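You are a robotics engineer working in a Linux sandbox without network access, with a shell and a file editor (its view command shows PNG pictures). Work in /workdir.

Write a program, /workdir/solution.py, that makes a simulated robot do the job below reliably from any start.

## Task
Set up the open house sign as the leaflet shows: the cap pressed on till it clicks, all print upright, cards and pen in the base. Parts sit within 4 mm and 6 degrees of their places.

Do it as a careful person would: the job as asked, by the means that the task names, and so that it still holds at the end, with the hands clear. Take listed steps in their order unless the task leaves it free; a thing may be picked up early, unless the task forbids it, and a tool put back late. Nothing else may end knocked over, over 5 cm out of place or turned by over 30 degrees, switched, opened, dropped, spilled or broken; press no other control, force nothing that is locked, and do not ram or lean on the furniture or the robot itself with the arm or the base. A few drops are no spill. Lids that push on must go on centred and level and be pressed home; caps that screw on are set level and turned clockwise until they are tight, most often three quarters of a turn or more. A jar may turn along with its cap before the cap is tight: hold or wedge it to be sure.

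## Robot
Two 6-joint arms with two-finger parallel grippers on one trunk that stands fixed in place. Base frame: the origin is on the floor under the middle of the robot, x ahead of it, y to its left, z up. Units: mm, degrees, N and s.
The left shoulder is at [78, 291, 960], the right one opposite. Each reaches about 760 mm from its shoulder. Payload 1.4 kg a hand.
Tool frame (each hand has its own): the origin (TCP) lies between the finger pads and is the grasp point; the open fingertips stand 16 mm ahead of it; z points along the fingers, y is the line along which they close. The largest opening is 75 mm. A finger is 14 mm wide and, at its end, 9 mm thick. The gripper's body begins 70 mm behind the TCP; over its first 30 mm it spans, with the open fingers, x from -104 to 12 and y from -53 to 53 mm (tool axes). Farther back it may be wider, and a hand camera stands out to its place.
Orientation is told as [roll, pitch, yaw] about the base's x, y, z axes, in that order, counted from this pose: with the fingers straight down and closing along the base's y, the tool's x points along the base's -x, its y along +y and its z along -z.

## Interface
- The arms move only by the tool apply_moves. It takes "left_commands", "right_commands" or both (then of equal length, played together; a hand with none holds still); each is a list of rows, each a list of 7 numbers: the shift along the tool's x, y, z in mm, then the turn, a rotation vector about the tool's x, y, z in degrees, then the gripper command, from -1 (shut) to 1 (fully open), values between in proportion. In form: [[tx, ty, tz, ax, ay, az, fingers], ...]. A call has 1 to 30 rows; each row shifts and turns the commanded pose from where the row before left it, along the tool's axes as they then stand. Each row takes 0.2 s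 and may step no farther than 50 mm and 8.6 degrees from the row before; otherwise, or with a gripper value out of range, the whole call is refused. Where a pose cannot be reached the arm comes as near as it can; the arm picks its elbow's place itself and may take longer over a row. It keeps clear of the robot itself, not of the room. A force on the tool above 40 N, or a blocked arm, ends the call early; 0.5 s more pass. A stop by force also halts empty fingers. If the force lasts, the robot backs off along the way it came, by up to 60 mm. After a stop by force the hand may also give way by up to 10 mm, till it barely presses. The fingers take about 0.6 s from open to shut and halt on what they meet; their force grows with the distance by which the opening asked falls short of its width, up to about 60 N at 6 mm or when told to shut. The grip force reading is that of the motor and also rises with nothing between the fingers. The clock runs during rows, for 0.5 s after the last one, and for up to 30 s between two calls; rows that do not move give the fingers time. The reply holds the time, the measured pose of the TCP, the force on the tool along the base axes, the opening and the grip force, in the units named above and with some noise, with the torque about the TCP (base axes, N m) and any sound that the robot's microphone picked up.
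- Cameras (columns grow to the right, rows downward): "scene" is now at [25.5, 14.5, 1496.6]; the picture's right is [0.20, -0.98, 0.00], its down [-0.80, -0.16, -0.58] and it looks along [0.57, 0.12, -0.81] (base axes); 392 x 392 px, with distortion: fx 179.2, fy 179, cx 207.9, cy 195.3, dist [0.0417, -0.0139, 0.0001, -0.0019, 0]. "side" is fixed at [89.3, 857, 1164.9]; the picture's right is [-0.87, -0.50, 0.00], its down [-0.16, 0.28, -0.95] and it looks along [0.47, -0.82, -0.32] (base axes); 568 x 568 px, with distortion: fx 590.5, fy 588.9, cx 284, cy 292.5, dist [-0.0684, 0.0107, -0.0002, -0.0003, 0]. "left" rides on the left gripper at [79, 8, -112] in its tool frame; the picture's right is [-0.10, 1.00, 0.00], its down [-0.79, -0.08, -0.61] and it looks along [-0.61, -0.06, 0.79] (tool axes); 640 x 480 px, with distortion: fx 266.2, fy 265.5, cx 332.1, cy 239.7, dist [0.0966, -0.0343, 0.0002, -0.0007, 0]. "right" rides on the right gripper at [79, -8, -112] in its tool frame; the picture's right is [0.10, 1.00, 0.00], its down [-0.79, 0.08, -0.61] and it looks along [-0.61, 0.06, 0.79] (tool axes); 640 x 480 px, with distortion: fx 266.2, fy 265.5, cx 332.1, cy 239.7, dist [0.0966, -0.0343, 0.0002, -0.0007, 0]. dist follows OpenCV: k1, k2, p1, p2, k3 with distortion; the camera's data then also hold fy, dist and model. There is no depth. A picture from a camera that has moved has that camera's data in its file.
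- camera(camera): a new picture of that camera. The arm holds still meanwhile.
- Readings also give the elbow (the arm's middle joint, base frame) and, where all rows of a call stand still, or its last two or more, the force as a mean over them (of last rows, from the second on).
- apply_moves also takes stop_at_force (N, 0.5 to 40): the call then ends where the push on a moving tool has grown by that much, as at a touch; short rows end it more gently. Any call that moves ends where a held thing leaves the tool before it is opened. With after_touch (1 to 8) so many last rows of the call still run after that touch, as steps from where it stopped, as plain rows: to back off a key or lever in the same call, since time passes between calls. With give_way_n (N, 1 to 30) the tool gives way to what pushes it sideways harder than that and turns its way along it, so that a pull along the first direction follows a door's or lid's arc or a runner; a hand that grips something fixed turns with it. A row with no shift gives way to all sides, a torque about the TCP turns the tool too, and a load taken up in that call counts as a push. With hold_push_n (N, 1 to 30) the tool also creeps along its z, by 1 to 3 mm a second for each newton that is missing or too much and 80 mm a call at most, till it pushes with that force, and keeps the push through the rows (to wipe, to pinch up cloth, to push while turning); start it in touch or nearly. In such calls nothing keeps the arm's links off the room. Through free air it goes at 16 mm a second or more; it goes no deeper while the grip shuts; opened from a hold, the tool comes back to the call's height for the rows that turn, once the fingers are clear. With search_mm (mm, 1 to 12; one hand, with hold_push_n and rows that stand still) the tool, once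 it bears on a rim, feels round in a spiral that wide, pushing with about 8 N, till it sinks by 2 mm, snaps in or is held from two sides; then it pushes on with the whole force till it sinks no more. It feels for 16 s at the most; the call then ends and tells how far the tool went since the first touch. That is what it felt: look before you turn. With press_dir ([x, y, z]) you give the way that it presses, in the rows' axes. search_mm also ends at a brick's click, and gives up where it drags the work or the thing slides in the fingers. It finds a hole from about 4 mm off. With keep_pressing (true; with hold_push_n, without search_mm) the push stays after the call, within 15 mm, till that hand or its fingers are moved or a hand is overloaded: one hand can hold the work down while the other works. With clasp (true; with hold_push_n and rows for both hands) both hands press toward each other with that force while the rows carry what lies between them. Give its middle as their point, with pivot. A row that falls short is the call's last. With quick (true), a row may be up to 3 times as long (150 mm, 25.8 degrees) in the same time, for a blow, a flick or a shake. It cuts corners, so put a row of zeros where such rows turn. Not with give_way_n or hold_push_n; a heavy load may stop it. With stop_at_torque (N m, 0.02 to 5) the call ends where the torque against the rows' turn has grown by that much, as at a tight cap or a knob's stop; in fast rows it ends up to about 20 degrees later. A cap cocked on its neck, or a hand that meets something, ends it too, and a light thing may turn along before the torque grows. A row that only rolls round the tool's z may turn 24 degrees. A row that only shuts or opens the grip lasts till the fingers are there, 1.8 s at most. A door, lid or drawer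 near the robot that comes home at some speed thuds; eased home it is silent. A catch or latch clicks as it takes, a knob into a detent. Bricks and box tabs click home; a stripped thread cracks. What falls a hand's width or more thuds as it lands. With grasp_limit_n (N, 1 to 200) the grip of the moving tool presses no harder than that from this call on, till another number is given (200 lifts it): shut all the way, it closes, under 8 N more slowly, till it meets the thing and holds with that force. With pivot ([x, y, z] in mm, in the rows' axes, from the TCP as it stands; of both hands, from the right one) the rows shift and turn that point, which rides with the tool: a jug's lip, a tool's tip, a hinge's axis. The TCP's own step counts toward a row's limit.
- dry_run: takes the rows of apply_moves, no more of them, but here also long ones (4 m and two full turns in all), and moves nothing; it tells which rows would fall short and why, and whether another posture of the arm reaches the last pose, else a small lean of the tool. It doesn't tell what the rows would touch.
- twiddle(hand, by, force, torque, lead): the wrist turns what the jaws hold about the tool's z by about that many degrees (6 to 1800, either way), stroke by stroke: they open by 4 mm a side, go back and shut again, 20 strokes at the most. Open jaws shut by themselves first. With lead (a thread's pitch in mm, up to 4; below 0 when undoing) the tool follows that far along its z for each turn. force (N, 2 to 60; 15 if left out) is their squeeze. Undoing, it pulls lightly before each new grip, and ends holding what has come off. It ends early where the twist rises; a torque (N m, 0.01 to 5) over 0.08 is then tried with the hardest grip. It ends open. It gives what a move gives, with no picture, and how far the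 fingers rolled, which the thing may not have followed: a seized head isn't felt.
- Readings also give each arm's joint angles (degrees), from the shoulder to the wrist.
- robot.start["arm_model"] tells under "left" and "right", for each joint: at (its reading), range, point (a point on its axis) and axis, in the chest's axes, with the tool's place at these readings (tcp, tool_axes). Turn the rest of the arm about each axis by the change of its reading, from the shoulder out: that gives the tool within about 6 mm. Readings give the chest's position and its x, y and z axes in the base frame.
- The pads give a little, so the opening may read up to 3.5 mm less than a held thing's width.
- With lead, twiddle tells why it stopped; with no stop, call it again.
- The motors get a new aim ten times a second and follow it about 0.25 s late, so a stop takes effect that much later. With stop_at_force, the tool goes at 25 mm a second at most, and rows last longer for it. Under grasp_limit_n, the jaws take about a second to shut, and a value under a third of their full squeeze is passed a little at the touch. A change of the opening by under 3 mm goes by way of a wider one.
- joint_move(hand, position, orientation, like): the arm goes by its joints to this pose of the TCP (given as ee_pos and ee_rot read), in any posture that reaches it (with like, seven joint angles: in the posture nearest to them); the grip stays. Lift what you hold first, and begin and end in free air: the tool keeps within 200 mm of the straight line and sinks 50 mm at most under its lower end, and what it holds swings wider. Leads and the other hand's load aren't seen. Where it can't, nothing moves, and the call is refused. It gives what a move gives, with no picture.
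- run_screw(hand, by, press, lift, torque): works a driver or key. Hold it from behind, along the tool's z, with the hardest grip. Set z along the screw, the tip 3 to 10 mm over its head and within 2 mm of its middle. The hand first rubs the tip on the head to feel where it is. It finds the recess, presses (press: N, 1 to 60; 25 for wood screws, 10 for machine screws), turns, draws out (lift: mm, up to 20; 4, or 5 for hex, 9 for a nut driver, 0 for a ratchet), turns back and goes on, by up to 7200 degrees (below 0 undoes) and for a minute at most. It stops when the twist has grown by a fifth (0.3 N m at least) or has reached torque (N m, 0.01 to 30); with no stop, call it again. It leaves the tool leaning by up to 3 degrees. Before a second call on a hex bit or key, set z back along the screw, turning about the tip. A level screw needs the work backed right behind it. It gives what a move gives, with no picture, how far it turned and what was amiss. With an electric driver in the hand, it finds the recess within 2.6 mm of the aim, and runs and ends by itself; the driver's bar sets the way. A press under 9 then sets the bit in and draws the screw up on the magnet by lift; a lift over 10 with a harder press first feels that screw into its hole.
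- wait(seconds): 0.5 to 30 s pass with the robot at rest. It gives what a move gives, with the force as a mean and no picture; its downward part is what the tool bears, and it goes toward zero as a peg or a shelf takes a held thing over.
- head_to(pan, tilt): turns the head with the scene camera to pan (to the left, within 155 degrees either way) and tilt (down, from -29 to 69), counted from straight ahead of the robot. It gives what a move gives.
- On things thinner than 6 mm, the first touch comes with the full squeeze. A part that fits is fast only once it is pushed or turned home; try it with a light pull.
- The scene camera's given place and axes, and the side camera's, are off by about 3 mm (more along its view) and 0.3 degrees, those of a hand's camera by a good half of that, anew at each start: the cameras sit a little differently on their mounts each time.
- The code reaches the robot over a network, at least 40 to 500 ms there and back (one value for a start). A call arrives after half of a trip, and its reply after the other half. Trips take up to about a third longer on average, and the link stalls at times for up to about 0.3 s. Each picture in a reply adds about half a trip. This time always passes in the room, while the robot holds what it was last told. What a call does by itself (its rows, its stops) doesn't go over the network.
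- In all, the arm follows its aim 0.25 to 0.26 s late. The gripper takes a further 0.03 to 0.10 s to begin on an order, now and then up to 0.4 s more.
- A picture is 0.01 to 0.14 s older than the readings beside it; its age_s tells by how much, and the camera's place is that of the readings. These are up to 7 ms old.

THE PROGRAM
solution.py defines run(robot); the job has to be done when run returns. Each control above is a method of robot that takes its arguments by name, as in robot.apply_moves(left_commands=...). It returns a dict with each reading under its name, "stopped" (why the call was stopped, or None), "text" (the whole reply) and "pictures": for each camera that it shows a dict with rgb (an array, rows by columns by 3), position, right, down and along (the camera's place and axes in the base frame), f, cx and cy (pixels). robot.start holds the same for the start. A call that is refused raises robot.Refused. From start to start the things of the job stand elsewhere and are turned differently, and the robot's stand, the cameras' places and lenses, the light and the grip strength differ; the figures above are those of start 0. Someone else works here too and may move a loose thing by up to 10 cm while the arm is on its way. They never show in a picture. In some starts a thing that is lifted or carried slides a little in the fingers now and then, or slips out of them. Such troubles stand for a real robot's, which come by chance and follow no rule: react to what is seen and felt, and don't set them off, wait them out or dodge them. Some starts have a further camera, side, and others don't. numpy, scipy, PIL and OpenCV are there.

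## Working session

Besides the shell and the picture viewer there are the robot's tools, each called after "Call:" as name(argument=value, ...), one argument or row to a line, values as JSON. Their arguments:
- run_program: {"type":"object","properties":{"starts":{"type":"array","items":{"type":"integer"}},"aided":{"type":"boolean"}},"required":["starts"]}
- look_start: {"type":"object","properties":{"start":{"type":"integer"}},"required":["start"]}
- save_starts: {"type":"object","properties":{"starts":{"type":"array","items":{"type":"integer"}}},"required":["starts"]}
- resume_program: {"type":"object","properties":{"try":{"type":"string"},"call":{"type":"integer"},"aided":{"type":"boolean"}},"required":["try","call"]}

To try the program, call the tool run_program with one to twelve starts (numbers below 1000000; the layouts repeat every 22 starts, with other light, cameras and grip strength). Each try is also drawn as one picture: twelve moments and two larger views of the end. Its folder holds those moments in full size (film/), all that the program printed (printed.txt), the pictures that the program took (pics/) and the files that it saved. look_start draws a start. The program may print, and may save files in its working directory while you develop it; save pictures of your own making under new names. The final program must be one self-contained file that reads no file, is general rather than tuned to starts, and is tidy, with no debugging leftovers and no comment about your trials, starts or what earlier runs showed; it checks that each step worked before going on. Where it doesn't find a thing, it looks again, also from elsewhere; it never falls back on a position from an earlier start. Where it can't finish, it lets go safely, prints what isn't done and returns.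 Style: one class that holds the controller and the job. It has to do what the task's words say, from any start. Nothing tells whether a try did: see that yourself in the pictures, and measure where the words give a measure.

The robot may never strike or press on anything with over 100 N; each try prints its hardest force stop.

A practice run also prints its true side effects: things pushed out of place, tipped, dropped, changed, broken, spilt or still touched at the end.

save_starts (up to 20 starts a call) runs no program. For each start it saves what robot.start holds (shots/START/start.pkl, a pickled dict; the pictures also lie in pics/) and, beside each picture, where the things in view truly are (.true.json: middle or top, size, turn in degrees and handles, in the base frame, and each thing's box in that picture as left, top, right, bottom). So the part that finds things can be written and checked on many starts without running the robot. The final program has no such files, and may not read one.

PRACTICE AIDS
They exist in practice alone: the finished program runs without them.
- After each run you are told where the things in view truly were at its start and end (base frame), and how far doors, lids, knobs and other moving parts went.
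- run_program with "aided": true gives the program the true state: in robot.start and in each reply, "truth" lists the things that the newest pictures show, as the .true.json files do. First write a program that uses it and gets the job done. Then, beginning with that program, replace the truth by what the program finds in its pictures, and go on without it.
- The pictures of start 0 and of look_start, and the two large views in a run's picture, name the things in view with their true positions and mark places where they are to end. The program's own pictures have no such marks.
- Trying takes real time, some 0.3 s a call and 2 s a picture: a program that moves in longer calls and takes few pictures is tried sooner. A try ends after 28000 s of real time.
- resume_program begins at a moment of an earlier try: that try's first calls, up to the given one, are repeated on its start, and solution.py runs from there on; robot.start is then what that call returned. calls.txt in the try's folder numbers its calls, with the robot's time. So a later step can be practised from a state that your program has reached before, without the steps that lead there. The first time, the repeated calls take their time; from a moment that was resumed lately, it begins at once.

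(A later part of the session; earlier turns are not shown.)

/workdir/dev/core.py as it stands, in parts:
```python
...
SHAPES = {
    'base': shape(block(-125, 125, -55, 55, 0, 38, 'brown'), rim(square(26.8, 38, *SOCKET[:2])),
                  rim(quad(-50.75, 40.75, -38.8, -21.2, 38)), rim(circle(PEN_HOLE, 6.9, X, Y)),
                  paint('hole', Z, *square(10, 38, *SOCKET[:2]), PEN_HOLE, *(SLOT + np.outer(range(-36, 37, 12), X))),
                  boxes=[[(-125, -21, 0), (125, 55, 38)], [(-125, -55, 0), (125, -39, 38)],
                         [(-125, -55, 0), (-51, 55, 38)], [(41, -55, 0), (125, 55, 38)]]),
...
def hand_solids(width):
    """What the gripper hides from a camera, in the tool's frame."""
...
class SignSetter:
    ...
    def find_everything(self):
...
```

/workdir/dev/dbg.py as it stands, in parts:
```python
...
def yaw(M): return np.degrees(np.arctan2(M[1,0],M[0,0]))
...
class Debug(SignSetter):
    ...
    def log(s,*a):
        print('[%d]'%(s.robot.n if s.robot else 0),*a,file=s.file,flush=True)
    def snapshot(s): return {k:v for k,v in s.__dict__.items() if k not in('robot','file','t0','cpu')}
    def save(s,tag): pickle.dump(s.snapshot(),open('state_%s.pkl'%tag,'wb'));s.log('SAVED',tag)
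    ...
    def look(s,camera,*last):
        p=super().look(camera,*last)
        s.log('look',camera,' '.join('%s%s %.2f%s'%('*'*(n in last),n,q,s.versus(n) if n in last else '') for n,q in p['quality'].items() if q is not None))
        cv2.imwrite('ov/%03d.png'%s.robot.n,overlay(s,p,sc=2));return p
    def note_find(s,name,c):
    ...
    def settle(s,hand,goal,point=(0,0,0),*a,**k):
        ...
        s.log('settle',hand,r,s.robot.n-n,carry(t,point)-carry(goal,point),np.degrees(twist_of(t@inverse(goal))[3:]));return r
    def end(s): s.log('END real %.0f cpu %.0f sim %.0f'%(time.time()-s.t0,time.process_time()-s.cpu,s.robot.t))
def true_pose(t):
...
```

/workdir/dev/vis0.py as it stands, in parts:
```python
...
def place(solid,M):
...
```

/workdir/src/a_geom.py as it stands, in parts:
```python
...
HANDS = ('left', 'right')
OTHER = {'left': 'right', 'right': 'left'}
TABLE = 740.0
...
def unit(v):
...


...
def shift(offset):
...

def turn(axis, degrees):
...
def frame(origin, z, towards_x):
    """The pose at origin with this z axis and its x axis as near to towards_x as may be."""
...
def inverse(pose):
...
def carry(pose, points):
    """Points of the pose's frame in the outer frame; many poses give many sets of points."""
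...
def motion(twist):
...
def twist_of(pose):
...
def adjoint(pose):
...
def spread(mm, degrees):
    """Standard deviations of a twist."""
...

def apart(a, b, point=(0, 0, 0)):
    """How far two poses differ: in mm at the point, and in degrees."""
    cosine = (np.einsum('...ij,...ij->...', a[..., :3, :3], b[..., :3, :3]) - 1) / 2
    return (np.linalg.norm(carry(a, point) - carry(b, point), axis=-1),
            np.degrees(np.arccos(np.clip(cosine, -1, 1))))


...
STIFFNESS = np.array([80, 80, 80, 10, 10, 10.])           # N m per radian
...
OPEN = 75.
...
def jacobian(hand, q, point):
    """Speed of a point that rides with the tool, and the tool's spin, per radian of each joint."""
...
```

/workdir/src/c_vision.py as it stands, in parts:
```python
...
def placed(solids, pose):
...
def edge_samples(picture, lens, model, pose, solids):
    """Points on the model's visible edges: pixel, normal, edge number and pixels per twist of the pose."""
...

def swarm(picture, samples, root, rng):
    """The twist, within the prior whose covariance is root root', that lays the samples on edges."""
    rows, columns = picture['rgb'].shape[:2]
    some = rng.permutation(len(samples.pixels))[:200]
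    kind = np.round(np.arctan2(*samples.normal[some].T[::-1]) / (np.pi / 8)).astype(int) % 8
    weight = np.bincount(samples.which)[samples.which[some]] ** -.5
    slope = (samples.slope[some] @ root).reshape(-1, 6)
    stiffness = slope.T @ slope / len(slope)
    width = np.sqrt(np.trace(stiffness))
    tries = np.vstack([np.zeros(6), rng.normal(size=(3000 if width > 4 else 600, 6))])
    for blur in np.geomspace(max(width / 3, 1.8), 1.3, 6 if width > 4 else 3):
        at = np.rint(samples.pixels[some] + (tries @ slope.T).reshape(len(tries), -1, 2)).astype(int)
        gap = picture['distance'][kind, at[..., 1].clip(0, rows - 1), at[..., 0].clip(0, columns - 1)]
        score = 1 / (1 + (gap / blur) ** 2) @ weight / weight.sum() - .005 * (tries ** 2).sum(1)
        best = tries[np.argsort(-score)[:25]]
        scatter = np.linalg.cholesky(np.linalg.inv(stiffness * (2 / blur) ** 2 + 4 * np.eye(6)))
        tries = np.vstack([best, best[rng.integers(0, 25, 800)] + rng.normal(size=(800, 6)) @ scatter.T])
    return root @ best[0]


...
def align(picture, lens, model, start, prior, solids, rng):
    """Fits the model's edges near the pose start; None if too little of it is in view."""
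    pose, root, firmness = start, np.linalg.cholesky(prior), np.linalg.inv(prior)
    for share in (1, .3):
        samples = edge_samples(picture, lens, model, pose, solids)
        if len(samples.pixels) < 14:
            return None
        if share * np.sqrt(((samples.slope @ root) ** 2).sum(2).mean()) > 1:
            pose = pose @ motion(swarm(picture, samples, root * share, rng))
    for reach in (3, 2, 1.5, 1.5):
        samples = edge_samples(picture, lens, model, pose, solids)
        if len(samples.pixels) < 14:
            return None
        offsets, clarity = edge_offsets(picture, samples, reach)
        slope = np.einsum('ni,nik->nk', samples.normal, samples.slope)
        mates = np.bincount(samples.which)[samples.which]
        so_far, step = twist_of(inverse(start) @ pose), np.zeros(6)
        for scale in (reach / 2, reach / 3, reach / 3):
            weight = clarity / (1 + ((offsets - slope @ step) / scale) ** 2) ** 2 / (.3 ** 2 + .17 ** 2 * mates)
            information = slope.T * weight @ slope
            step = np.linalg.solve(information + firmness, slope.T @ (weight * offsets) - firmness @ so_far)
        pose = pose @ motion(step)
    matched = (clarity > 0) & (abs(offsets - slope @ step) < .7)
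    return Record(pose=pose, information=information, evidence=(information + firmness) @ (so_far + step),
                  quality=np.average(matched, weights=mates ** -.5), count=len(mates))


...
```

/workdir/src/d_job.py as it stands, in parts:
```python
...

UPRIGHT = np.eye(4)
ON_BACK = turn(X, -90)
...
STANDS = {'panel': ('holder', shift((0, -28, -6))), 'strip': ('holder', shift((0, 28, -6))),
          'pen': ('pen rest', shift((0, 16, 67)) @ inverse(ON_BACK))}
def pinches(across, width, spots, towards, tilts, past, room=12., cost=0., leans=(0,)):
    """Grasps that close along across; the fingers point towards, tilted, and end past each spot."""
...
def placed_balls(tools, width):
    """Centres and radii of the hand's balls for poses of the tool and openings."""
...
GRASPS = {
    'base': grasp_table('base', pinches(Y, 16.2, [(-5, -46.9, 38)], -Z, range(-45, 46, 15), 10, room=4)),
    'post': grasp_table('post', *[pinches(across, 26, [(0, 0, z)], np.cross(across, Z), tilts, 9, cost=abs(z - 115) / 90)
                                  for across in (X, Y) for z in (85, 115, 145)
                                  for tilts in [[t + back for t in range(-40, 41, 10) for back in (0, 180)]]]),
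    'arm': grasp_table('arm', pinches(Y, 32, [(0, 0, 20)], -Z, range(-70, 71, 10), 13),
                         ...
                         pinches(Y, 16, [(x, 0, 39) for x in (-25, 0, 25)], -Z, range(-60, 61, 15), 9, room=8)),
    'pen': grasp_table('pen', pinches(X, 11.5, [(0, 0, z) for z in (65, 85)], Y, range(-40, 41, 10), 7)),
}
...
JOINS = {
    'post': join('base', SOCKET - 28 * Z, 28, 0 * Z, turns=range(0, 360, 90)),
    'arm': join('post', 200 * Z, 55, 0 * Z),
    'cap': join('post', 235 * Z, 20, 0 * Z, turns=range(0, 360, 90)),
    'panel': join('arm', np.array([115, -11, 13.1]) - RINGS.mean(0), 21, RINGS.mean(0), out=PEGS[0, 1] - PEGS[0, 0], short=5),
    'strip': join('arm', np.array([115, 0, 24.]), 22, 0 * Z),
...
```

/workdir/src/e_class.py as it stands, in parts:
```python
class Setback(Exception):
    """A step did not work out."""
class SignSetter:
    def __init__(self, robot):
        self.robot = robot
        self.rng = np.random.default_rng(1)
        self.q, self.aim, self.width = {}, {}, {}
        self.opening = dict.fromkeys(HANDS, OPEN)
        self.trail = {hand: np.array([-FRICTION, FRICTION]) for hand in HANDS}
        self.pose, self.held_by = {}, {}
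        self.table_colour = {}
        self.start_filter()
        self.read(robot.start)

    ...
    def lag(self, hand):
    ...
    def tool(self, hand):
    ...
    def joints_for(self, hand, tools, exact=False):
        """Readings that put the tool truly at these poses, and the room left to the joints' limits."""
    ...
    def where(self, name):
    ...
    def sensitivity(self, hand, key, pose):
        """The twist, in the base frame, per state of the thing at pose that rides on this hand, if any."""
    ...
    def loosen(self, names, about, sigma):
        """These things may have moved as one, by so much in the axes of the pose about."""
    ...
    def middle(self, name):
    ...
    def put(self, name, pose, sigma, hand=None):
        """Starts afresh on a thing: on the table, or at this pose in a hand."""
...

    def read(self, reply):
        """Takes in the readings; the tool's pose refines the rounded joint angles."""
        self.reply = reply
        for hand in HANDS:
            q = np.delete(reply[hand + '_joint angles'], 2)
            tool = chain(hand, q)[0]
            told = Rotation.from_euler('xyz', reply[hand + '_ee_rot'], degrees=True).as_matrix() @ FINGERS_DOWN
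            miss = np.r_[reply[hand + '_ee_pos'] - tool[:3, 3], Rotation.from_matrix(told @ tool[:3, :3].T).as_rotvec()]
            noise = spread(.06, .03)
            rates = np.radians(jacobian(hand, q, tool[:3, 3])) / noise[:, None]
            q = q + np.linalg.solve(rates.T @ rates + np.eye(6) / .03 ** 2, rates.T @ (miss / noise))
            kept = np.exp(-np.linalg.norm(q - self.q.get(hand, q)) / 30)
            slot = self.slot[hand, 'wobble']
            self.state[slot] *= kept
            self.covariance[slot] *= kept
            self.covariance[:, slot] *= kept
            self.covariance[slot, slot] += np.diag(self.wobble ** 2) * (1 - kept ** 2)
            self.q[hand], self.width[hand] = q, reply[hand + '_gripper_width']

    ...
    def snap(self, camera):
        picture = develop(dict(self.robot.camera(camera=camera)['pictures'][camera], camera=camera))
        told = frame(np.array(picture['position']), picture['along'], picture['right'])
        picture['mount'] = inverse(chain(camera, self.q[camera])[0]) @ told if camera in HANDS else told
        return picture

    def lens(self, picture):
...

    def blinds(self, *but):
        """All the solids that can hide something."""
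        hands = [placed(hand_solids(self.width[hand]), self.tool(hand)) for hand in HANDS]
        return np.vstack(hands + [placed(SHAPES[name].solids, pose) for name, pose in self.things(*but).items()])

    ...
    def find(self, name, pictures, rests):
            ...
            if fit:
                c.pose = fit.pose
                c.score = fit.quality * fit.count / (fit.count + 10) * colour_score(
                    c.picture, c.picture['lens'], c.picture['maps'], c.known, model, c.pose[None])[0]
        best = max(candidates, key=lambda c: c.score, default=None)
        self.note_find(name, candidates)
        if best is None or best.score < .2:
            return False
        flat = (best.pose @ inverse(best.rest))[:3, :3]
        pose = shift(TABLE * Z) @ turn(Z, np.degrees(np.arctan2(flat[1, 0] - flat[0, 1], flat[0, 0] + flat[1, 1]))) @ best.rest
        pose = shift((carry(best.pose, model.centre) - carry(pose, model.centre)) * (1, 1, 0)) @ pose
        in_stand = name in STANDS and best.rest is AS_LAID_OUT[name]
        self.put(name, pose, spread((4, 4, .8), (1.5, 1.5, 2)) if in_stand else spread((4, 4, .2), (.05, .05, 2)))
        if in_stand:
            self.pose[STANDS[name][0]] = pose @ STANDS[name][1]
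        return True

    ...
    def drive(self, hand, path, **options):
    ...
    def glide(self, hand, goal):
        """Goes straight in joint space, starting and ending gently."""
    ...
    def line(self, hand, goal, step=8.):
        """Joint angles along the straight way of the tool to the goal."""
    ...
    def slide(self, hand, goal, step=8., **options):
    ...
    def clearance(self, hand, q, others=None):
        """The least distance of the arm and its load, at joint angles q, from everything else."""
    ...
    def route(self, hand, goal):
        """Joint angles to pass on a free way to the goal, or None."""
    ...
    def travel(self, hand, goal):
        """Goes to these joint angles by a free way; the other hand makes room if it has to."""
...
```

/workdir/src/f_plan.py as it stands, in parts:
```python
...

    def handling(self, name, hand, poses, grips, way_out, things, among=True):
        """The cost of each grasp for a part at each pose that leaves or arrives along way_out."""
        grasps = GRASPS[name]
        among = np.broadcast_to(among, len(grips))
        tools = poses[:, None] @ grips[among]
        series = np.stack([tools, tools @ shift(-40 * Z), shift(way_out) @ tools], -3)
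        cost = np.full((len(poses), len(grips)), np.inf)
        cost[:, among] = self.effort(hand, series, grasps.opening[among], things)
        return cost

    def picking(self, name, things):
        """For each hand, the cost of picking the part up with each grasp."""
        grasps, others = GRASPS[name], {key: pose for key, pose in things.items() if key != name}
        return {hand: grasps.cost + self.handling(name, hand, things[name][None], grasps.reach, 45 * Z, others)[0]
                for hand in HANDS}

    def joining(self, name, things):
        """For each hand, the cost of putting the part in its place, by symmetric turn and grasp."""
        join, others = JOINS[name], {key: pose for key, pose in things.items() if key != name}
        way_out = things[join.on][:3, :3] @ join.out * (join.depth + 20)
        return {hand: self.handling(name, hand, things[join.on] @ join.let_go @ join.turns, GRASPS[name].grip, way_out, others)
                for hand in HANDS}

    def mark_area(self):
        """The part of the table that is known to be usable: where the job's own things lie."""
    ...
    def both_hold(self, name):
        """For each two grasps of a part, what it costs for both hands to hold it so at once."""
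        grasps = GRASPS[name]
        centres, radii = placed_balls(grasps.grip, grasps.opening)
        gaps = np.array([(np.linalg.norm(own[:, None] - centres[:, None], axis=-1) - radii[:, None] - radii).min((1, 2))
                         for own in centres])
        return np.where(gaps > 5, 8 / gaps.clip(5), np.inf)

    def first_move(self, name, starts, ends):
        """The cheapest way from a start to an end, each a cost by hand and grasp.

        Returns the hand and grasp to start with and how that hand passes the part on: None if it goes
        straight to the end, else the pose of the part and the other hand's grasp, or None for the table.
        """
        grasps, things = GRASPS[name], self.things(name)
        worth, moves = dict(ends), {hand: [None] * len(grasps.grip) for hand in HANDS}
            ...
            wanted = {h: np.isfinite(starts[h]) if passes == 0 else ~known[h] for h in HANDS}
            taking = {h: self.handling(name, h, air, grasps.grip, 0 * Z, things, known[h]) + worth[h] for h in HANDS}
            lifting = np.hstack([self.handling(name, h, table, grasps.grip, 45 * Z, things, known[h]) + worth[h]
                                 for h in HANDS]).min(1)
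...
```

```bash
cd /workdir; python3 - <<'EOF'
p='/workdir/src/f_plan.py'; s=open(p).read()
s=s.replace("def handling(self, name, hand, poses, grips, way_out, things, among=True):","def handling(self, name, hand, poses, grips, way_out, things, among=True):")
s=s.replace("    def picking(self",'''    def grips(self, name):
        """The part's grasps as poses of the tool; the one in use is given as it truly is."""
        grips = GRASPS[name].grip.copy()
        if name in self.held_by:
            grips[self.grasp] = inverse(self.pose[name])
        return grips

    def picking(self''')
s=s.replace("join.turns, GRASPS[name].grip, way_out","join.turns, self.grips(name), way_out")
s=s.replace("placed_balls(grasps.grip, grasps.opening)","placed_balls(self.grips(name), grasps.opening)")
s=s.replace("grasps, things = GRASPS[name], self.things(name)","grasps, grips, things = GRASPS[name], self.grips(name), self.things(name)")
s=s.replace("air, grasps.grip,","air, grips,").replace("table, grasps.grip,","table, grips,")
open(p,'w').write(s)
p='/workdir/src/e_class.py'; s=open(p).read()
s=s.replace("        self.table_colour = {}\n","        self.table_colour, self.cameras = {}, {}\n        self.sign = ['base']\n")
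s=s.replace("""if camera in HANDS else told
        return picture""","""if camera in HANDS else told
        self.cameras[camera] = picture
        return picture""")
s=s.replace('''    def blinds(self, *but):
        """All the solids that can hide something."""
        hands = [placed(hand_solids(self.width[hand]), self.tool(hand)) for hand in HANDS]
''','''    def blinds(self, *but, **tools):
        """All the solids that can hide something, with the tools where they are or are said to be."""
        hands = [placed(hand_solids(self.width[hand]), tools.get(hand, self.tool(hand))) for hand in HANDS]
''')
s=s.replace("    def read(self, reply):",'''    def relabel(self, name, symmetry):
        """Takes another of a symmetric part's frames for its own."""
        slot, change = self.slot[name], adjoint(inverse(symmetry))
        self.pose[name] = self.pose[name] @ symmetry
        self.covariance[slot] = change @ self.covariance[slot]
        self.covariance[:, slot] = self.covariance[:, slot] @ change.T

    def doubt(self, name, other, point):
        """The covariance of the twist, about the point, between two things."""
        own, theirs = [self.sensitivity(self.held_by.get(each), each, self.where(each)) for each in (name, other)]
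        rates = adjoint(shift(-point)) @ (own - theirs)
        return rates @ self.covariance @ rates.T

    def read(self, reply):''')
open(p,'w').write(s)
p='/workdir/src/d_job.py'; s=open(p).read()
s=s.replace("""pinches(X, 11.5, [(0, 0, z) for z in (65, 85)], Y, range(-40, 41, 10), 7)),""","""pinches(X, 11.5, [(0, 0, z) for z in (65, 85)], Y, range(-40, 41, 10), 7),
                       *[pinches(carry(turn(Z, roll), X), 11.5, [(0, 0, z)], carry(turn(Z, roll), Y), range(-60, 61, 30), 7, cost=1.)
                         for roll in (90., 180., 270.) for z in (50, 110)]),""")
open(p,'w').write(s)
EOF
cat > src/g_work.py <<'EOF'
    # ------------------------------------------------------------ watching the work

    def viewpoint(self, hand, name, other, point, others):
        """Joint angles from which this hand's camera best sees how two things lie to each other."""
        picture, count = self.cameras[hand], 6000
        away = unit(self.rng.normal(size=(count, 3)))
        away[:, 2] = abs(away[:, 2])
        ray = np.c_[self.rng.uniform((-.5, -.55), (.5, -.1), (count, 2)), np.ones(count)]
        lenses = frame(point + away * np.exp(self.rng.uniform(4.8, 6.1, (count, 1))), -away, self.rng.normal(size=(count, 3)))
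        lenses = lenses @ inverse(frame(0 * Z, ray, X))
        q, room = self.joints_for(hand, lenses @ inverse(picture['mount']))
        distance = np.linalg.norm(lenses[:, :3, 3] - point, axis=1)
        usable = np.flatnonzero(room > 5)[:700]
        usable = usable[self.clearance(hand, q[usable], others) > 28]
        way = abs(q - self.q[hand]) @ (1, 1, .7, .4, .4, .2)
        usable = usable[np.argsort((distance + .7 * way + self.rng.uniform(0, 80, count))[usable])[:40]]
        firmness, found = np.linalg.inv(self.doubt(name, other, point) + 1e-9 * np.eye(6)), []
        for i in usable:
            noise = 0
            for each in (name, other):
                pose, blinds = self.where(each), self.blinds(each, **{hand: lenses[i] @ inverse(picture['mount'])})
                samples = edge_samples(picture, lenses[i], SHAPES[each], pose, blinds)
                slope = np.einsum('ni,nik->nk', samples.normal, samples.slope) @ adjoint(inverse(pose) @ shift(point))
                noise = noise + np.linalg.inv(slope.T * trust(samples) @ slope + np.diag(spread(30, 30) ** -2))
            found.append((size_of(np.linalg.inv(firmness + np.linalg.inv(noise))) * (1 + way[i] / 1000), i))
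        return [q[i] for _, i in sorted(found)[:4]]

    def watch(self, hand, name, other, point, others):
        """Takes this free hand to where it sees both things, clear of the other arm at those joint angles."""
        self.opening[hand] = OPEN
        for q in self.viewpoint(hand, name, other, point, others):
            way = self.route(hand, q)
            if way:
                for via in way:
                    self.glide(hand, via)
                return

    def may_have_slid(self, name, share=1.):
        hand = self.held_by[name]
        angles = (5, 8, 5) if name == 'panel' else (.7, 5, .7)
        self.loosen([name], self.tool(hand) @ shift(8 * Z), spread((3, .2, 3), angles) * share)

    def may_have_moved(self, name, share=1.):
        if name in self.held_by:
            self.may_have_slid(name, share)
        else:
            self.loosen(self.sign if name in self.sign else [name], self.middle(name), spread((4, 4, .1), (.05, .05, 2)) * share)

    # ------------------------------------------------------------ handling

    def take(self, name, hand, grasp):
        """Grips a part that lies somewhere or is in the other hand, and frees it."""
        grasps, giver = GRASPS[name], self.held_by.get(name)

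        def goal(back):
            return self.where(name) @ (grasps.grip if giver else grasps.reach)[grasp] @ shift(-back * Z)

        self.opening[hand] = grasps.opening[grasp]
        self.travel(hand, self.joints_for(hand, goal(40), True)[0])
        self.may_have_moved(name)
        for back in (20, 0):
            if (self.look(hand, name)['quality'][name] or 0) < .6:
                raise Setback('it is not where it was')
            if giver:
                self.look(giver, name)
            self.slide(hand, goal(back), 5)
        self.look(hand, name)
        self.settle(hand, goal(0), 12 * Z, within=2.2, lever=25, away=-self.tool(hand)[:3, 2])
        seen = twist_of(inverse(goal(0)) @ self.tool(hand))
        self.grip(hand, 0)
        if not -4.5 < self.width[hand] - grasps.width[grasp] < 2.5 or self.width[hand] < .5:
            self.grip(hand, grasps.opening[grasp])
            self.slide(hand, goal(40))
            raise Setback('the grip missed')
        if giver:
            self.grip(giver, grasps.opening[self.grasp])
        self.grasp = grasp
        self.put(name, inverse(grasps.grip[grasp] @ motion(seen * (1, 0, 1, 0, 1, 0))), spread(.5, 1), hand)
        self.may_have_slid(name, .6)
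        if giver:
            self.slide(giver, self.tool(giver) @ shift(-40 * Z))
        else:
            self.slide(hand, shift(45 * Z) @ self.tool(hand), 5)
        self.look(hand, name)

    def release(self, name, pose, sigma):
        """Opens the fingers and draws them back; the part stays at the pose."""
        hand = self.held_by[name]
        self.grip(hand, GRASPS[name].opening[self.grasp])
        self.put(name, pose, sigma)
        self.slide(hand, self.tool(hand) @ shift(-40 * Z), 5)

    def carry_to(self, name, pose):
        hand = self.held_by[name]
        self.travel(hand, self.joints_for(hand, pose @ inverse(self.pose[name]), True)[0])
        self.may_have_slid(name)
        self.look(hand, name)

    def lay(self, name, pose):
        """Sets the held part down on the table."""
        hand = self.held_by[name]
        self.carry_to(name, shift(45 * Z) @ pose)
        for height in (12, -3):
            self.slide(hand, shift(height * Z) @ pose @ inverse(self.pose[name]), 4, learn=False)
        self.release(name, level(name, self.where(name), pose), spread((3, 3, .2), (.05, .05, 2)))
        self.look(hand, name)

    def offset(self, name, pose):
        """Where the part's mouth is, seen from this pose of it in its join: along the way out, and across it."""
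        join = JOINS[name]
        miss = carry(inverse(self.where(join.on)) @ self.where(name), join.mouth) - carry(pose, join.mouth)
        return miss @ join.out, miss - (miss @ join.out) * join.out

    def insert(self, name):
        """Brings the held part over its place, aligns it by sight and pushes it home."""
        hand, join = self.held_by[name], JOINS[name]
        helper = OTHER[hand]
        self.relabel(name, inverse(join.turns[self.joining(name, self.things())[hand][:, self.grasp].argmin()]))

        def pose_at(out):
            return self.where(join.on) @ shift(join.out * out) @ join.let_go

        def tool_at(out):
            return pose_at(out) @ inverse(self.pose[name])

        self.may_have_moved(join.on)
        self.carry_to(name, pose_at(join.depth + 20))
        way = self.joints_for(hand, np.array([tool_at(join.depth + 20), tool_at(0), tool_at(0) @ shift(-40 * Z)]))[0]
        for _ in range(3):
            point = carry(pose_at(join.depth), join.mouth)
            self.watch(helper, name, join.on, point, list(way))
            self.look(helper, join.on, name)
            self.slide(hand, tool_at(join.depth + 7), 5)
            if size_of(self.doubt(name, join.on, point)) < .8:
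                break
        for _ in range(3):
            out = self.where(join.on)[:3, :3] @ join.out
            for _ in range(3):
                self.look(hand, join.on, name)
                self.look(helper, join.on, name)
                along, across = self.offset(name, join.let_go)
                if np.linalg.norm(across) < .7 and along < join.depth + 4.5:
                    break
                self.settle(hand, tool_at(join.depth + 3), carry(self.pose[name], join.mouth), .8, 25, .4, out)
            if self.push_home(name, tool_at):
                break
            self.slide(hand, tool_at(join.depth + 7), 4, learn=False)
            self.may_have_slid(name, .5)
        else:
            raise Setback('it does not go in')
        self.release(name, self.where(join.on) @ join.seat, spread(1.5, 1.5))
        self.sign.append(name)
        self.look(hand, name)
        self.look(helper, name)

    def push_home(self, name, tool_at):
        """Goes in step by step; where the part sticks, pushes harder and shakes it. Returns whether it is home."""
        hand, join = self.held_by[name], JOINS[name]
        force, along = 0, self.offset(name, join.let_go)[0]
        while force <= join.push:
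            out, mouth = self.where(join.on)[:3, :3] @ join.out, carry(self.where(name), join.mouth)
            goal = tool_at(max(along - 7, -2))
            path = self.line(hand, goal, 2)
            if force:
                across = frame(0 * Z, out, X)[:3, :2]
                angles = np.arange(20) * np.pi / 4
                circle = np.c_[np.cos(angles), np.sin(angles)] * np.sin(angles / 5)[:, None] * 1.5
                path = np.vstack([path, self.joints_for(hand, shift(circle @ across.T) @ goal, True)[0]])
            torque = -force * out @ jacobian(hand, self.q[hand], mouth)[:3] / 1000
            self.drive(hand, path, learn=False, extra=np.degrees(torque / STIFFNESS))
            self.note_push(name, force)
            before, along = along, self.offset(name, join.let_go)[0]
            if along < .7:
                return True
            force = 0 if before - along > 3.5 else force + 2
        return False

    def note_push(self, name, force):
        pass

    def bring(self, name, place=None):
        """Takes a part to its place in the sign, or to a place on the table, by as many grasps as it takes."""
        for _ in range(8):
            holder, things = self.held_by.get(name), self.things(name)
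            if place is None:
                ends = {hand: cost.min(0) for hand, cost in self.joining(name, things).items()}
            else:
                ends = {hand: self.handling(name, hand, place[None], self.grips(name), 45 * Z, things)[0] for hand in HANDS}
            if holder:
                starts = {hand: np.full(len(ends[hand]), np.inf) for hand in HANDS}
                starts[holder][self.grasp] = 0
            else:
                starts = self.picking(name, self.things())
            hand, grasp, move = self.first_move(name, starts, ends)
            if not holder:
                self.take(name, hand, grasp)
            elif move is None:
                return self.insert(name) if place is None else self.lay(name, place)
            elif move[1] is None:
                self.lay(name, move[0])
            else:
                self.carry_to(name, move[0])
                self.take(name, OTHER[hand], move[1])
        raise Setback('too many grasps')

EOF
python3 - <<'EOF'
p='/workdir/src/c_vision.py'; s=open(p).read()
s=s.replace('''def swarm(''','''def trust(samples):
    """The weight of each sample's offset; the errors along one edge are partly the same."""
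    return 1 / (.3 ** 2 + .17 ** 2 * np.bincount(samples.which, minlength=1)[samples.which])


def swarm(''')
s=s.replace("weight = clarity / (1 + ((offsets - slope @ step) / scale) ** 2) ** 2 / (.3 ** 2 + .17 ** 2 * mates)","weight = clarity * trust(samples) / (1 + ((offsets - slope @ step) / scale) ** 2) ** 2")
open(p,'w').write(s)
p='/workdir/src/a_geom.py'; s=open(p).read()
s=s.replace('''def apart(''','''def size_of(covariance):
    """The doubt of a twist in mm; its angles count as at the end of 25 mm."""
    return np.sqrt(np.diag(covariance) @ np.repeat((1, 25 ** 2), 3))


def apart(''')
open(p,'w').write(s)
p='/workdir/src/d_job.py'; s=open(p).read()
s=s.replace('''UPRIGHT = np.eye(4)''','''def level(name, pose, rest):
    """The rest, turned and shifted over the table to come nearest to the pose."""
    r = (pose @ inverse(rest))[:3, :3]
    flat = turn(Z, np.degrees(np.arctan2(r[1, 0] - r[0, 1], r[0, 0] + r[1, 1]))) @ rest
    return shift((carry(pose, SHAPES[name].centre) - carry(flat, SHAPES[name].centre)) * (1, 1, 0)) @ flat


UPRIGHT = np.eye(4)''')
open(p,'w').write(s)
p='/workdir/src/e_class.py'; s=open(p).read()
a=s.index("        flat = (best.pose @ inverse(best.rest))");b=s.index("        in_stand =")
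s=s[:a]+"        pose = level(name, best.pose, shift(TABLE * Z) @ best.rest)\n"+s[b:]
open(p,'w').write(s)
p='/workdir/dev/dbg.py'; s=open(p).read()
s=s.replace("if k not in('robot','file','t0','cpu')}","if k not in('robot','file','t0','cpu','before','cameras')}|{'cameras':{c:{k:(v if k!='rgb' else np.broadcast_to(np.uint8(0),v.shape)[...,:0]) for k,v in p.items() if k not in('light','colour','distance','maps','floor','hands')} for c,p in s.cameras.items()}}")
s=s.replace("    def end(s):",'''    def note_push(s,name,force):
        h=s.held_by[name];j=JOINS[name];a,c=s.offset(name,j.let_go)
        s.log('push',name,'F',force,'along %.1f'%a,c,np.degrees(twist_of(inverse(s.where(j.on)@j.let_go)@s.where(name))[3:]),'force',s.reply.get(h+'_mean force',s.reply[h+'_force']),'lag',s.lag(h))
    def take(s,name,hand,grasp):
        s.log('TAKE',name,hand,grasp);super().take(name,hand,grasp)
        s.log('in hand',twist_of(inverse(GRASPS[name].grip[grasp])@inverse(s.pose[name]))/spread(1,1),'width',s.width[hand],'lag',s.lag(hand));s.save('took_%s_%d'%(name,s.robot.n))
    def lay(s,name,pose):
        s.log('LAY',name,pose[:3,3],round(yaw(pose)));super().lay(name,pose)
    def insert(s,name):
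        s.log('INSERT',name);super().insert(name);j=JOINS[name]
        s.log('inserted',name,twist_of(inverse(s.where(j.on)@j.seat)@s.where(name))/spread(1,1))
    def watch(s,hand,name,other,point,others):
        super().watch(hand,name,other,point,others);s.log('watch',hand,'from',(s.tool(hand)@s.cameras[hand]['mount'])[:3,3]-point,'doubt %.2f'%size_of(s.doubt(name,other,point)))
    def grip(s,hand,opening,**k):
        super().grip(hand,opening,**k);s.log('grip',hand,opening,'->',s.width[hand],s.reply[hand+'_grasp_force'])
    def end(s):''')
s=s.replace("        cv2.imwrite('ov/%03d.png'","        if len(last)==2 and last[1] in s.held_by:\n            j=JOINS[last[1]];a,c=s.offset(last[1],j.let_go);s.log('   offset %.1f'%a,c,np.degrees(twist_of(inverse(s.where(j.on)@j.let_go)@s.where(last[1]))[3:]),'doubt %.2f'%size_of(s.doubt(last[1],j.on,carry(s.where(last[1]),j.mouth))))\n        cv2.imwrite('ov/%03d.png'")
open(p,'w').write(s)
EOF
sh tools/build.sh
cat > solution.py <<'EOF'
import sys,traceback; sys.path.insert(0,'/workdir/dev')
from dbg import *
def run(robot):
    s=Debug(robot)
    try:
        s.find_everything()
        for n in ('panel','strip'):
            if s.pose[n][0,1]<0: s.relabel(n,turn(Z,180.)); s.pose['holder']=s.pose[n]@STANDS[n][1]
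        s.mark_area(); s.save('found')
        for n in JOINS:
            s.bring(n); s.save('done_%s_%d'%(n,s.robot.n))
    except Exception: s.log(traceback.format_exc())
    finally: s.end()
EOF
python3 -c "
import sys;sys.path.insert(0,'dev')
from dbg import *
print({k:len(v.grip) for k,v in GRASPS.items()})"
```

```text
{'base': 10, 'post': 184, 'arm': 32, 'cap': 52, 'panel': 24, 'strip': 168, 'cards': 74, 'pen': 90}
```

Call:
run_program(
  starts=[1],
  aided=true,
)

```text
start 1: the program ran to its end; ended at 389 s after 183 calls; force stops 0; side effects: sign cap is still touched; picture: runs/014_start1/film.png
truly, at the start (base frame, mm): sign base middle [447.0, 206.0, 759.0], turned 17.0 degrees; sign post middle [444.0, 340.0, 753.0], turned -91.0 degrees; sign arm middle [446.0, 463.0, 763.0], turned 11.0 degrees; sign panel middle [571.0, -38.0, 815.0], turned -90.0 degrees; open house strip middle [515.0, -39.0, 767.0], turned -90.0 degrees; business card pack middle [348.0, 40.0, 748.0], turned -99.0 degrees; pen middle [382.0, -113.0, 756.0], turned -107.0 degrees; post cap middle [593.0, 547.0, 758.0], turned -11.0 degrees; pen rest middle [382.0, -113.0, 747.0], turned -107.0 degrees; silk gladiolus middle [474.0, 675.0, 776.0], turned -90.0 degrees; stem rest middle [466.0, 750.0, 759.0], turned -90.0 degrees; silk gladiolus middle [474.0, 750.0, 776.0], turned -90.0 degrees
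truly, at the end (base frame, mm): sign base middle [447.0, 206.0, 759.0], turned 17.0 degrees; sign post middle [355.0, 201.0, 890.0], turned -162.0 degrees; sign arm middle [436.0, 221.0, 984.0], turned 18.0 degrees; sign panel middle [571.0, -38.0, 815.0], turned -90.0 degrees; open house strip middle [515.0, -39.0, 767.0], turned -90.0 degrees; business card pack middle [348.0, 40.0, 748.0], turned -99.0 degrees; pen middle [382.0, -113.0, 756.0], turned -107.0 degrees; post cap middle [356.0, 202.0, 1019.0], turned 18.0 degrees; pen rest middle [382.0, -113.0, 747.0], turned -107.0 degrees; slotted holder middle [543.0, -38.0, 749.0], turned -90.0 degrees; leaflet middle [761.0, 30.0, 873.0], turned -105.0 degrees
truly, parts that move: chandelier switch turns from -24 (shut) to 24 (open) degrees: 24 at the start, 24 to 24 on the way, 24 at the end
```

```bash
cd /workdir; grep -v "find \|SAVED" runs/014_start1/log.txt | sed -n '9,200p' | sed -E 's/ (base|post|arm|cap|panel|strip|cards|pen) [01]\.[0-9]+//g' | cut -c1-190
```

```text
[24] TAKE post left 9
[26] look left *post 0.86[-2.2  2.7 -0. ]
[28] look left *post 0.76[-2.4  2.7 -0. ]
[30] look left *post 0.77[-2.5  2.8 -0.1]
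[30] settle left True 0 [ 0.6 -0.6  1.5] [-0.2 -0.1 -0.1]
[31] grip left 0 -> 24.9 52.5
[33] look left *post 0.89[-0.5  2.5 -0.9]
[33] in hand [ 1.6 -0.2 -1.  -0.1  0.1 -0.2] width 24.9 lag [ 0.3 -2.6 -1.   1.7  0.9  0.7]
[33] INSERT post
[37] look left *post 0.97[-1.6  1.7  0.1]
[39] watch right from [ -92.8 -144.7  156.4] doubt 1.88
[40] look right *base 0.87[-0.7  2.3  0. ] *post 0.82[-0.5  2.3 -0.4]
[40]    offset 48.4 [1.  2.9 0. ] [ 3.5 -0.3  0.8] doubt 0.39
[42] look left *base 0.91[-0.6  1.5  0. ] *post 0.32[-0.8  1.1  1.5]
[42]    offset 34.0 [-1.5 -0.   0. ] [ 0.3  0.3 -0.2] doubt 0.44
[43] look right *base 0.72[-0.6  1.7  0. ] *post 0.74[-0.7  1.5  1.6]
[43]    offset 34.1 [-1.5 -0.1  0. ] [ 0.2  0.4 -0.1] doubt 0.34
[52] settle left False 9 [-1.5 -0.1 -0.1] [ 0.  -0.3 -0.5]
[53] look left *base 0.90[-0.4  1.3  0. ] *post 0.18[0.3 0.7 1. ]
[53]    offset 30.6 [-0.6  0.5  0. ] [ 0.  -0.4 -0.3] doubt 0.38
[54] look right *base 0.86[-0.3  1.2  0.1] *post 0.64[0.1 1.  1.2]
[54]    offset 30.7 [-0.8  0.8  0. ] [-0.  -0.4 -0.4] doubt 0.27
[55] settle left True 1 [0.4 0.1 0.3] [-0.2 -0.7 -0.4]
[56] look left *base 0.88[-0.3  1.   0.1] *post 0.45[-0.1  0.9  0.7]
[56]    offset 31.2 [0.4 0.  0. ] [-0.3 -0.6 -0.4] doubt 0.28
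[57] look right *base 0.84[-0.3  1.   0.1] *post 0.68[-0.1  1.   0.7]
[57]    offset 31.3 [0.3 0.  0. ] [-0.4 -0.5 -0.4] doubt 0.24
[58] push post F 0 along 24.3 [0.1 0.3 0. ] [-0.3  0.3  0.1] force [-0.94, 0.9, 3.07] lag [ 0.6  0.3  1.  -2.1  0.8  1.4]
[59] push post F 0 along 18.6 [0.6 0.3 0. ] [-0.1  0.1  0.1] force [-0.33, 1.98, 2.6] lag [ 0.7  0.7  1.1 -2.3  0.7  1.5]
[60] push post F 0 along 12.9 [0.3 0.1 0. ] [-0.  -0.1  0.1] force [-0.06, 2.27, 2.43] lag [ 0.6  0.9  0.8 -1.9  0.5  1.1]
[61] push post F 0 along 5.9 [0.6 0.6 0. ] [ 0.1 -0.   0.1] force [0.07, 0.87, 2.67] lag [ 0.6  0.6  0.9 -2.   0.4 -0. ]
[62] push post F 0 along 0.9 [0.9 0.3 0. ] [ 0.1 -0.6  0. ] force [-0.15, 1.27, 2.7] lag [ 0.6  1.3  0.6 -1.8 -1.8 -0. ]
[63] push post F 0 along -1.7 [1.2 0.5 0. ] [ 0.1 -0.4  0.1] force [-4.36, 0.02, 2.28] lag [ 0.6  0.8 -1.1 -1.6 -2.  -0. ]
[64] grip left 50.0 -> 50.0 0.0
[66] look left *post 1.00[0.2 0.9 5.5]
[67] look right *post 0.94[0.2 1.5 1.8]
[67] inserted post [-0.1  0.  -3.7 -0.   0.1  1. ]
[67] TAKE arm left 6
[70] look left *arm 0.92[1.3 1.7 0.1]
[72] look left *arm 0.85[1.  1.8 0.1]
[74] look left *arm 0.79[1.  1.8 0.1]
[74] settle left True 0 [-0.1  0.1  1.5] [ 0.1 -0.2  0.1]
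[75] grip left 0 -> 31.3 53.0
[77] look left *arm 0.86[1.7 0.8 0.6]
[77] in hand [-1.2 -0.1 -0.8 -0.2 -0.5 -0.1] width 31.3 lag [ 0.3 -1.4 -1.3  0.6  0.6  0.7]
[77] INSERT arm
[80] look left *arm 0.90[-0.5  0.2  1.2]
[81] watch right from [  -3.4 -168.1   75.7] doubt 0.70
[82] look right *post 0.74[-1.6  0.9  1.6] *arm 0.74[-1.8 -0.1  1.6]
[82]    offset 75.0 [ 1.8 -1.5  0. ] [ 0.3  0.3 -0.1] doubt 0.35
[84] look left *post 0.89[-1.5  0.9  1.6] *arm 0.43[-1.2  0.9  0.9]
[84]    offset 62.9 [-0.9  1.1  0. ] [0.  0.  0.1] doubt 0.38
[85] look right *post 0.81[-1.5  1.1  1.5] *arm 0.70[-1.2  1.2  1. ]
[85]    offset 62.9 [-1.   1.1  0. ] [ 0.  -0.1  0.2] doubt 0.28
[88] settle left True 3 [ 0.1 -0.3 -0.9] [0.2 0.4 0.6]
[89] look left *post 0.95[-1.4  1.1  1.5] *arm 0.54[-0.8  0.6  1.3]
[89]    offset 57.0 [-0.1 -0.3  0. ] [0.3 0.4 0.6] doubt 0.32
[90] look right *post 0.93[-1.4  1.2  1.5] *arm 0.71[-0.8  0.8  1.4]
[90]    offset 57.1 [-0.2 -0.3  0. ] [0.2 0.4 0.6] doubt 0.24
[91] push arm F 0 along 51.0 [ 0.8 -0.7  0. ] [-0.2  0.1  0. ] force [3.11, -3.49, 2.16] lag [ 0.2 -1.6  1.4 -2.  -0.7 -0.8]
[92] push arm F 0 along 46.8 [ 0.7 -1.   0. ] [-0.2 -0.3 -0.3] force [3.3, -2.17, 2.4] lag [ 0.3 -1.3  1.4 -2.   1.1 -0.5]
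[93] push arm F 0 along 39.1 [ 0.4 -0.2  0. ] [ 0.  -0.3 -0.3] force [4.28, -2.26, 2.59] lag [ 0.3 -1.2  0.6 -1.4  1.1  0.9]
[94] push arm F 0 along 31.1 [1. 0. 0.] [ 0.3  0.  -0.1] force [-0.35, 0.01, 1.99] lag [ 0.3  0.4  1.  -1.8  1.   1. ]
[95] push arm F 0 along 24.5 [ 1.5 -1.2  0. ] [-0.  -0.3 -0.2] force [3.88, -2.76, 2.3] lag [ 0.3 -1.5  1.  -1.5  0.9  1. ]
[96] push arm F 0 along 18.0 [ 0.2 -0.2  0. ] [ 0.1 -0.2 -0.1] force [3.17, -2.4, 1.67] lag [ 0.2 -1.4  1.  -1.9 -1.   0.9]
[97] push arm F 0 along 11.0 [-1.3 -1.1  0. ] [-0.2  0.1 -0.3] force [0.52, -0.25, 2.64] lag [ 0.1  0.8  0.9 -2.  -0.7  0.8]
[98] push arm F 0 along 4.6 [ 0.2 -1.2  0. ] [0.1 0.2 0. ] force [-0.64, 0.05, 1.93] lag [-0.5  0.4  1.5 -2.4  1.1  0.6]
[99] push arm F 0 along -0.2 [ 1.3 -0.8  0. ] [-0.3 -0.4  0.1] force [3.0, -4.4, 2.67] lag [-0.5 -1.2  1.1 -1.8  1.  -0.7]
[100] grip left 56.0 -> 56.2 0.1
[102] look left *arm 0.83[-2.3  0.2  0.8]
[103] look right *arm 0.59[-2.9  0.1  1.2]
[103] inserted arm [ 2.6 -0.3  0.  -0.2  1.2 -0.6]
[103] TAKE cap left 2
[106] look left *cap 0.90[-0.6 -0.4  0.1]
[108] look left *cap 0.80[-1.  -0.1  0.1]
[110] look left *cap 0.85[-0.9 -0.2  0.1]
[111] settle left True 1 [-0.8 -0.2  0.3] [ 0.2  0.6 -0.1]
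[112] grip left 0 -> 34.4 52.7
[114] look left *cap 0.92[ 0.4 -0.9  1.2]
[114] in hand [ 0.8 -0.2 -1.1 -0.3  2.3  0.1] width 34.4 lag [ 0.3 -3.   0.   0.2  0.8  0.7]
[114] INSERT cap
[117] look left *cap 0.94[-3.   1.2  1.6]
[118] watch right from [ -57.3 -165.8   71.2] doubt 1.07
[119] look right *post 0.19[-3.3  0.9  0.6] *cap 0.47[-2.1  1.4  2. ]
[119]    offset 40.9 [-0.  -0.7  0. ] [-0.4 -1.1  0.1] doubt 0.90
[121] watch right from [ -15.9 -180.4   56.7] doubt 1.00
[122] look right *post 0.32[-3.5  0.9  0.6] *cap 0.66[-1.2  1.8  1.5]
[122]    offset 22.5 [ 1.  -2.6  0. ] [0.3 0.7 0.3] doubt 0.52
[124] look left *post 0.48[-3.5  0.9  0.6] *cap 0.76[-1.8  2.6  1.2]
[124]    offset 28.1 [-0.4  0.6  0. ] [-0.3 -0.2 -0.2] doubt 0.45
[125] look right *post 0.22[-3.5  0.9  0.6] *cap 0.64[-1.9  1.6  1.1]
[125]    offset 28.0 [-0.5  0.6  0. ] [-0.2  0.1 -0.2] doubt 0.38
[128] settle left True 3 [0.4 0.3 0.3] [ 0.5  0.7 -0.4]
[129] look left *post 0.56[-3.5  0.9  0.6] *cap 0.67[-1.7  2.3  1.4]
[129]    offset 23.3 [0.4 0.3 0. ] [ 0.7  0.5 -0.4] doubt 0.39
[130] look right *post 0.26[-3.5  0.9  0.6] *cap 0.66[-1.7  2.3  1.3]
[130]    offset 23.2 [0.3 0.3 0. ] [ 0.7  0.7 -0.4] doubt 0.34
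[131] push cap F 0 along 18.7 [ 2.8 -1.1  0. ] [-0.5 -0.2  0.5] force [3.95, -1.64, 2.47] lag [ 0.4 -1.7  1.7 -1.6  0.9  0.7]
[132] push cap F 0 along 13.2 [ 2.  -1.1  0. ] [-0.5 -0.5  0.5] force [3.74, -2.78, 2.88] lag [ 0.5 -1.5  1.2 -1.3  0.7 -0.8]
[133] push cap F 0 along 7.2 [ 0.8 -1.9  0. ] [-0.4 -0.3 -0.3] force [3.07, -3.34, 2.26] lag [ 0.4 -1.3  1.  -1.1 -0.8 -0.4]
[134] push cap F 0 along 6.1 [ 4.4 -2.4  0. ] [-0.7 -1.5  0.3] force [0.94, -0.39, 4.84] lag [ 0.3  0.8  1.4 -0.6  0.2  0.9]
[135] push cap F 2 along 5.6 [ 4.2 -0.6  0. ] [-0.8 -1.4 -0. ] force [1.54, -4.1, 5.96] lag [-0.  -0.3  1.7  0.6 -2.1  0.2]
[136] push cap F 4 along 5.5 [ 4.5 -2.7  0. ] [-1.  -1.2 -0.1] force [0.63, -3.31, 6.54] lag [-0.2 -0.3  2.6  1.6 -2.7 -0.1]
[137] REPLY apply_moves None ['heard: snap']
[137] push cap F 6 along 4.6 [ 3.8 -0.2  0. ] [-0.6 -1.3 -0. ] force [0.29, -3.73, 9.68] lag [-0.2  0.3  2.8  2.6 -3.7  0.1]
[138] push cap F 8 along 4.8 [ 3.8 -1.3  0. ] [-0.5 -1.4 -0. ] force [0.82, -2.89, 11.83] lag [-0.4  0.6  3.5  3.6 -4.7  0. ]
[140] look left *post 0.58[ -3.5   1.8 -14.4] *cap 0.73[-1.   1.9  0.9]
[140]    offset 19.8 [ 3.2 -0.   0. ] [0.1 0.2 0.4] doubt 0.92
[141] look right *post 0.27[ -3.5   0.8 -14.5] *cap 0.83[-0.8  2.   1.1]
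[141]    offset 20.1 [ 3.4 -0.   0. ] [0.  0.3 0.4] doubt 0.42
[150] settle left False 9 [ 1.9  0.9 -0.4] [-0.5  0.5 -0.3]
[151] look left *post 0.40[ -2.5   1.8 -17.5] *cap 0.75[-0.9  2.3  1.8]
[151]    offset 22.8 [2.3 0.4 0. ] [-0.3  0.6 -0.2] doubt 0.49
[152] look right *post 0.35[ -2.5   1.8 -17.5] *cap 0.83[-1.   2.3  1.8]
[152]    offset 22.7 [2.1 0.5 0. ] [-0.3  0.7 -0.3] doubt 0.41
[153] settle left True 1 [-0.4 -0.3 -0.5] [-0.9  0.8 -0.2]
[154] look left *post 0.22[ -1.5   1.8 -17.5] *cap 0.73[-1.2  1.1  1.5]
[154]    offset 22.5 [-0.4 -0.1  0. ] [-0.6  1.  -0.2] doubt 0.44
[155] look right *post 0.63[ -1.4   1.8 -17.5] *cap 0.24[-1.3  1.1  1.5]
[155]    offset 22.5 [-0.5 -0.1  0. ] [-0.6  1.  -0.2] doubt 0.41
[156] push cap F 0 along 12.7 [-0.7  0.1  0. ] [-0.3  0.7  0.2] force [4.75, -1.84, 1.84] lag [ 0.5 -1.8  0.9 -1.2  0.7  1.2]
[157] push cap F 0 along 4.2 [-1.   0.6  0. ] [-0.2  0.5  0. ] force [4.02, -2.71, 1.6] lag [ 0.7 -1.6  0.9 -1.4  0.9 -0.7]
[158] push cap F 0 along 4.6 [-1.2 -0.4  0. ] [-0.4 -0.1 -0.5] force [-0.28, 0.06, 6.58] lag [ 0.4  0.9  1.9 -2.1  0.7 -0.4]
[159] push cap F 2 along 4.4 [ 0.8 -1.7  0. ] [-0.7 -0.7 -0.6] force [1.58, -3.84, 6.31] lag [-0.2 -0.5  2.   0.  -3.2 -0.1]
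[160] push cap F 4 along 4.4 [ 1.3 -0.9  0. ] [-1.  -0.7 -0.6] force [1.9, -2.83, 8.09] lag [-0.2 -0.   2.3  1.5 -3.8 -0. ]
[161] push cap F 6 along 4.7 [ 2.  -0.9  0. ] [-1.1 -0.8 -0.6] force [1.11, -3.3, 9.38] lag [-0.1  0.5  2.7  2.9 -4.5  0.2]
[162] push cap F 8 along 5.0 [ 2.  -2.4  0. ] [-1.1 -0.9 -0.5] force [1.03, -2.48, 11.17] lag [-0.2  0.6  3.5  4.  -5.5 -0.1]
[164] look left *post 0.51[ -2.5   1.8 -18.4] *cap 0.84[-1.1  2.3  1.2]
[164]    offset 24.2 [ 2.6 -0.4  0. ] [-0.4 -1.7  0.7] doubt 0.83
[165] look right *post 0.33[ -2.4   1.8 -18.5] *cap 0.74[-1.4  2.2  1.1]
[165]    offset 24.1 [ 1.9 -0.3  0. ] [-0.3 -0.8  0.8] doubt 0.40
[173] settle left True 8 [ 0.   0.  -0.8] [-0.1  0.4  0.1]
[174] look left *post 0.57[ -1.5   2.8 -16.5] *cap 0.63[-0.8  2.7  1.5]
[174]    offset 22.5 [ 0.  -0.3  0. ] [-0.1  0.5  0. ] doubt 0.44
[175] look right *post 0.66[ -1.5   2.8 -16.5] *cap 0.60[-0.9  2.8  1.4]
[175]    offset 22.4 [-0.1 -0.3  0. ] [-0.1  0.8  0.1] doubt 0.34
[176] push cap F 0 along 14.1 [-1.4  0.   0. ] [-0.3  0.6 -0.2] force [3.7, -3.57, 1.32] lag [ 0.6 -1.5  0.9 -1.   1.5 -1.2]
[177] push cap F 0 along 6.3 [-1.5 -0.3  0. ] [-0.3  0.5 -0.3] force [4.12, -3.18, 2.13] lag [ 0.6 -1.3  1.  -1.2  1.5 -1.1]
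[178] push cap F 0 along 4.8 [-0.  -1.1  0. ] [-0.3 -0.1 -0.4] force [-0.37, -0.22, 7.26] lag [ 0.5  0.7  2.  -1.7  1.1  1. ]
[179] push cap F 2 along 4.4 [ 0.2 -0.7  0. ] [-0.6 -0.7 -0.7] force [1.32, -3.54, 6.69] lag [-0.2 -0.3  1.9  0.2 -2.7 -0.3]
[180] push cap F 4 along 4.5 [ 0.4 -0.8  0. ] [-0.8 -0.6 -0.7] force [1.29, -3.49, 8.4] lag [-0.3  0.1  2.3  1.5 -3.4 -0.4]
[181] push cap F 6 along 4.6 [ 1.2 -2.4  0. ] [-0.6 -0.7 -0.8] force [0.22, -3.44, 9.66] lag [-0.4  0.   3.2  2.5 -4.4 -0.5]
[182] push cap F 8 along 4.9 [ 2.6 -1.   0. ] [-1.1 -0.7 -0.5] force [0.88, -2.85, 11.89] lag [-0.1  0.7  3.6  3.9 -4.8 -0.5]
[183] Traceback (most recent call last):
  File "solution.py", line 11, in run
    s.bring(n); s.save('done_%s_%d'%(n,s.robot.n))
    ~~~~~~~^^^
  File "/workdir/dev/core.py", line 1408, in bring
    return self.insert(name) if place is None else self.lay(name, place)
           ~~~~~~~~~~~^^^^^^
  File "/workdir/dev/dbg.py", line 73, in insert
    s.log('INSERT',name);super().insert(name);j=JOINS[name]
                         ~~~~~~~~~~~~~~^^^^^^
  File "/workdir/dev/core.py", line 1360, in insert
    raise Setback('it does not go in')
core.Setback: it does not go in

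[183] END real 353 cpu 62 sim 389
```

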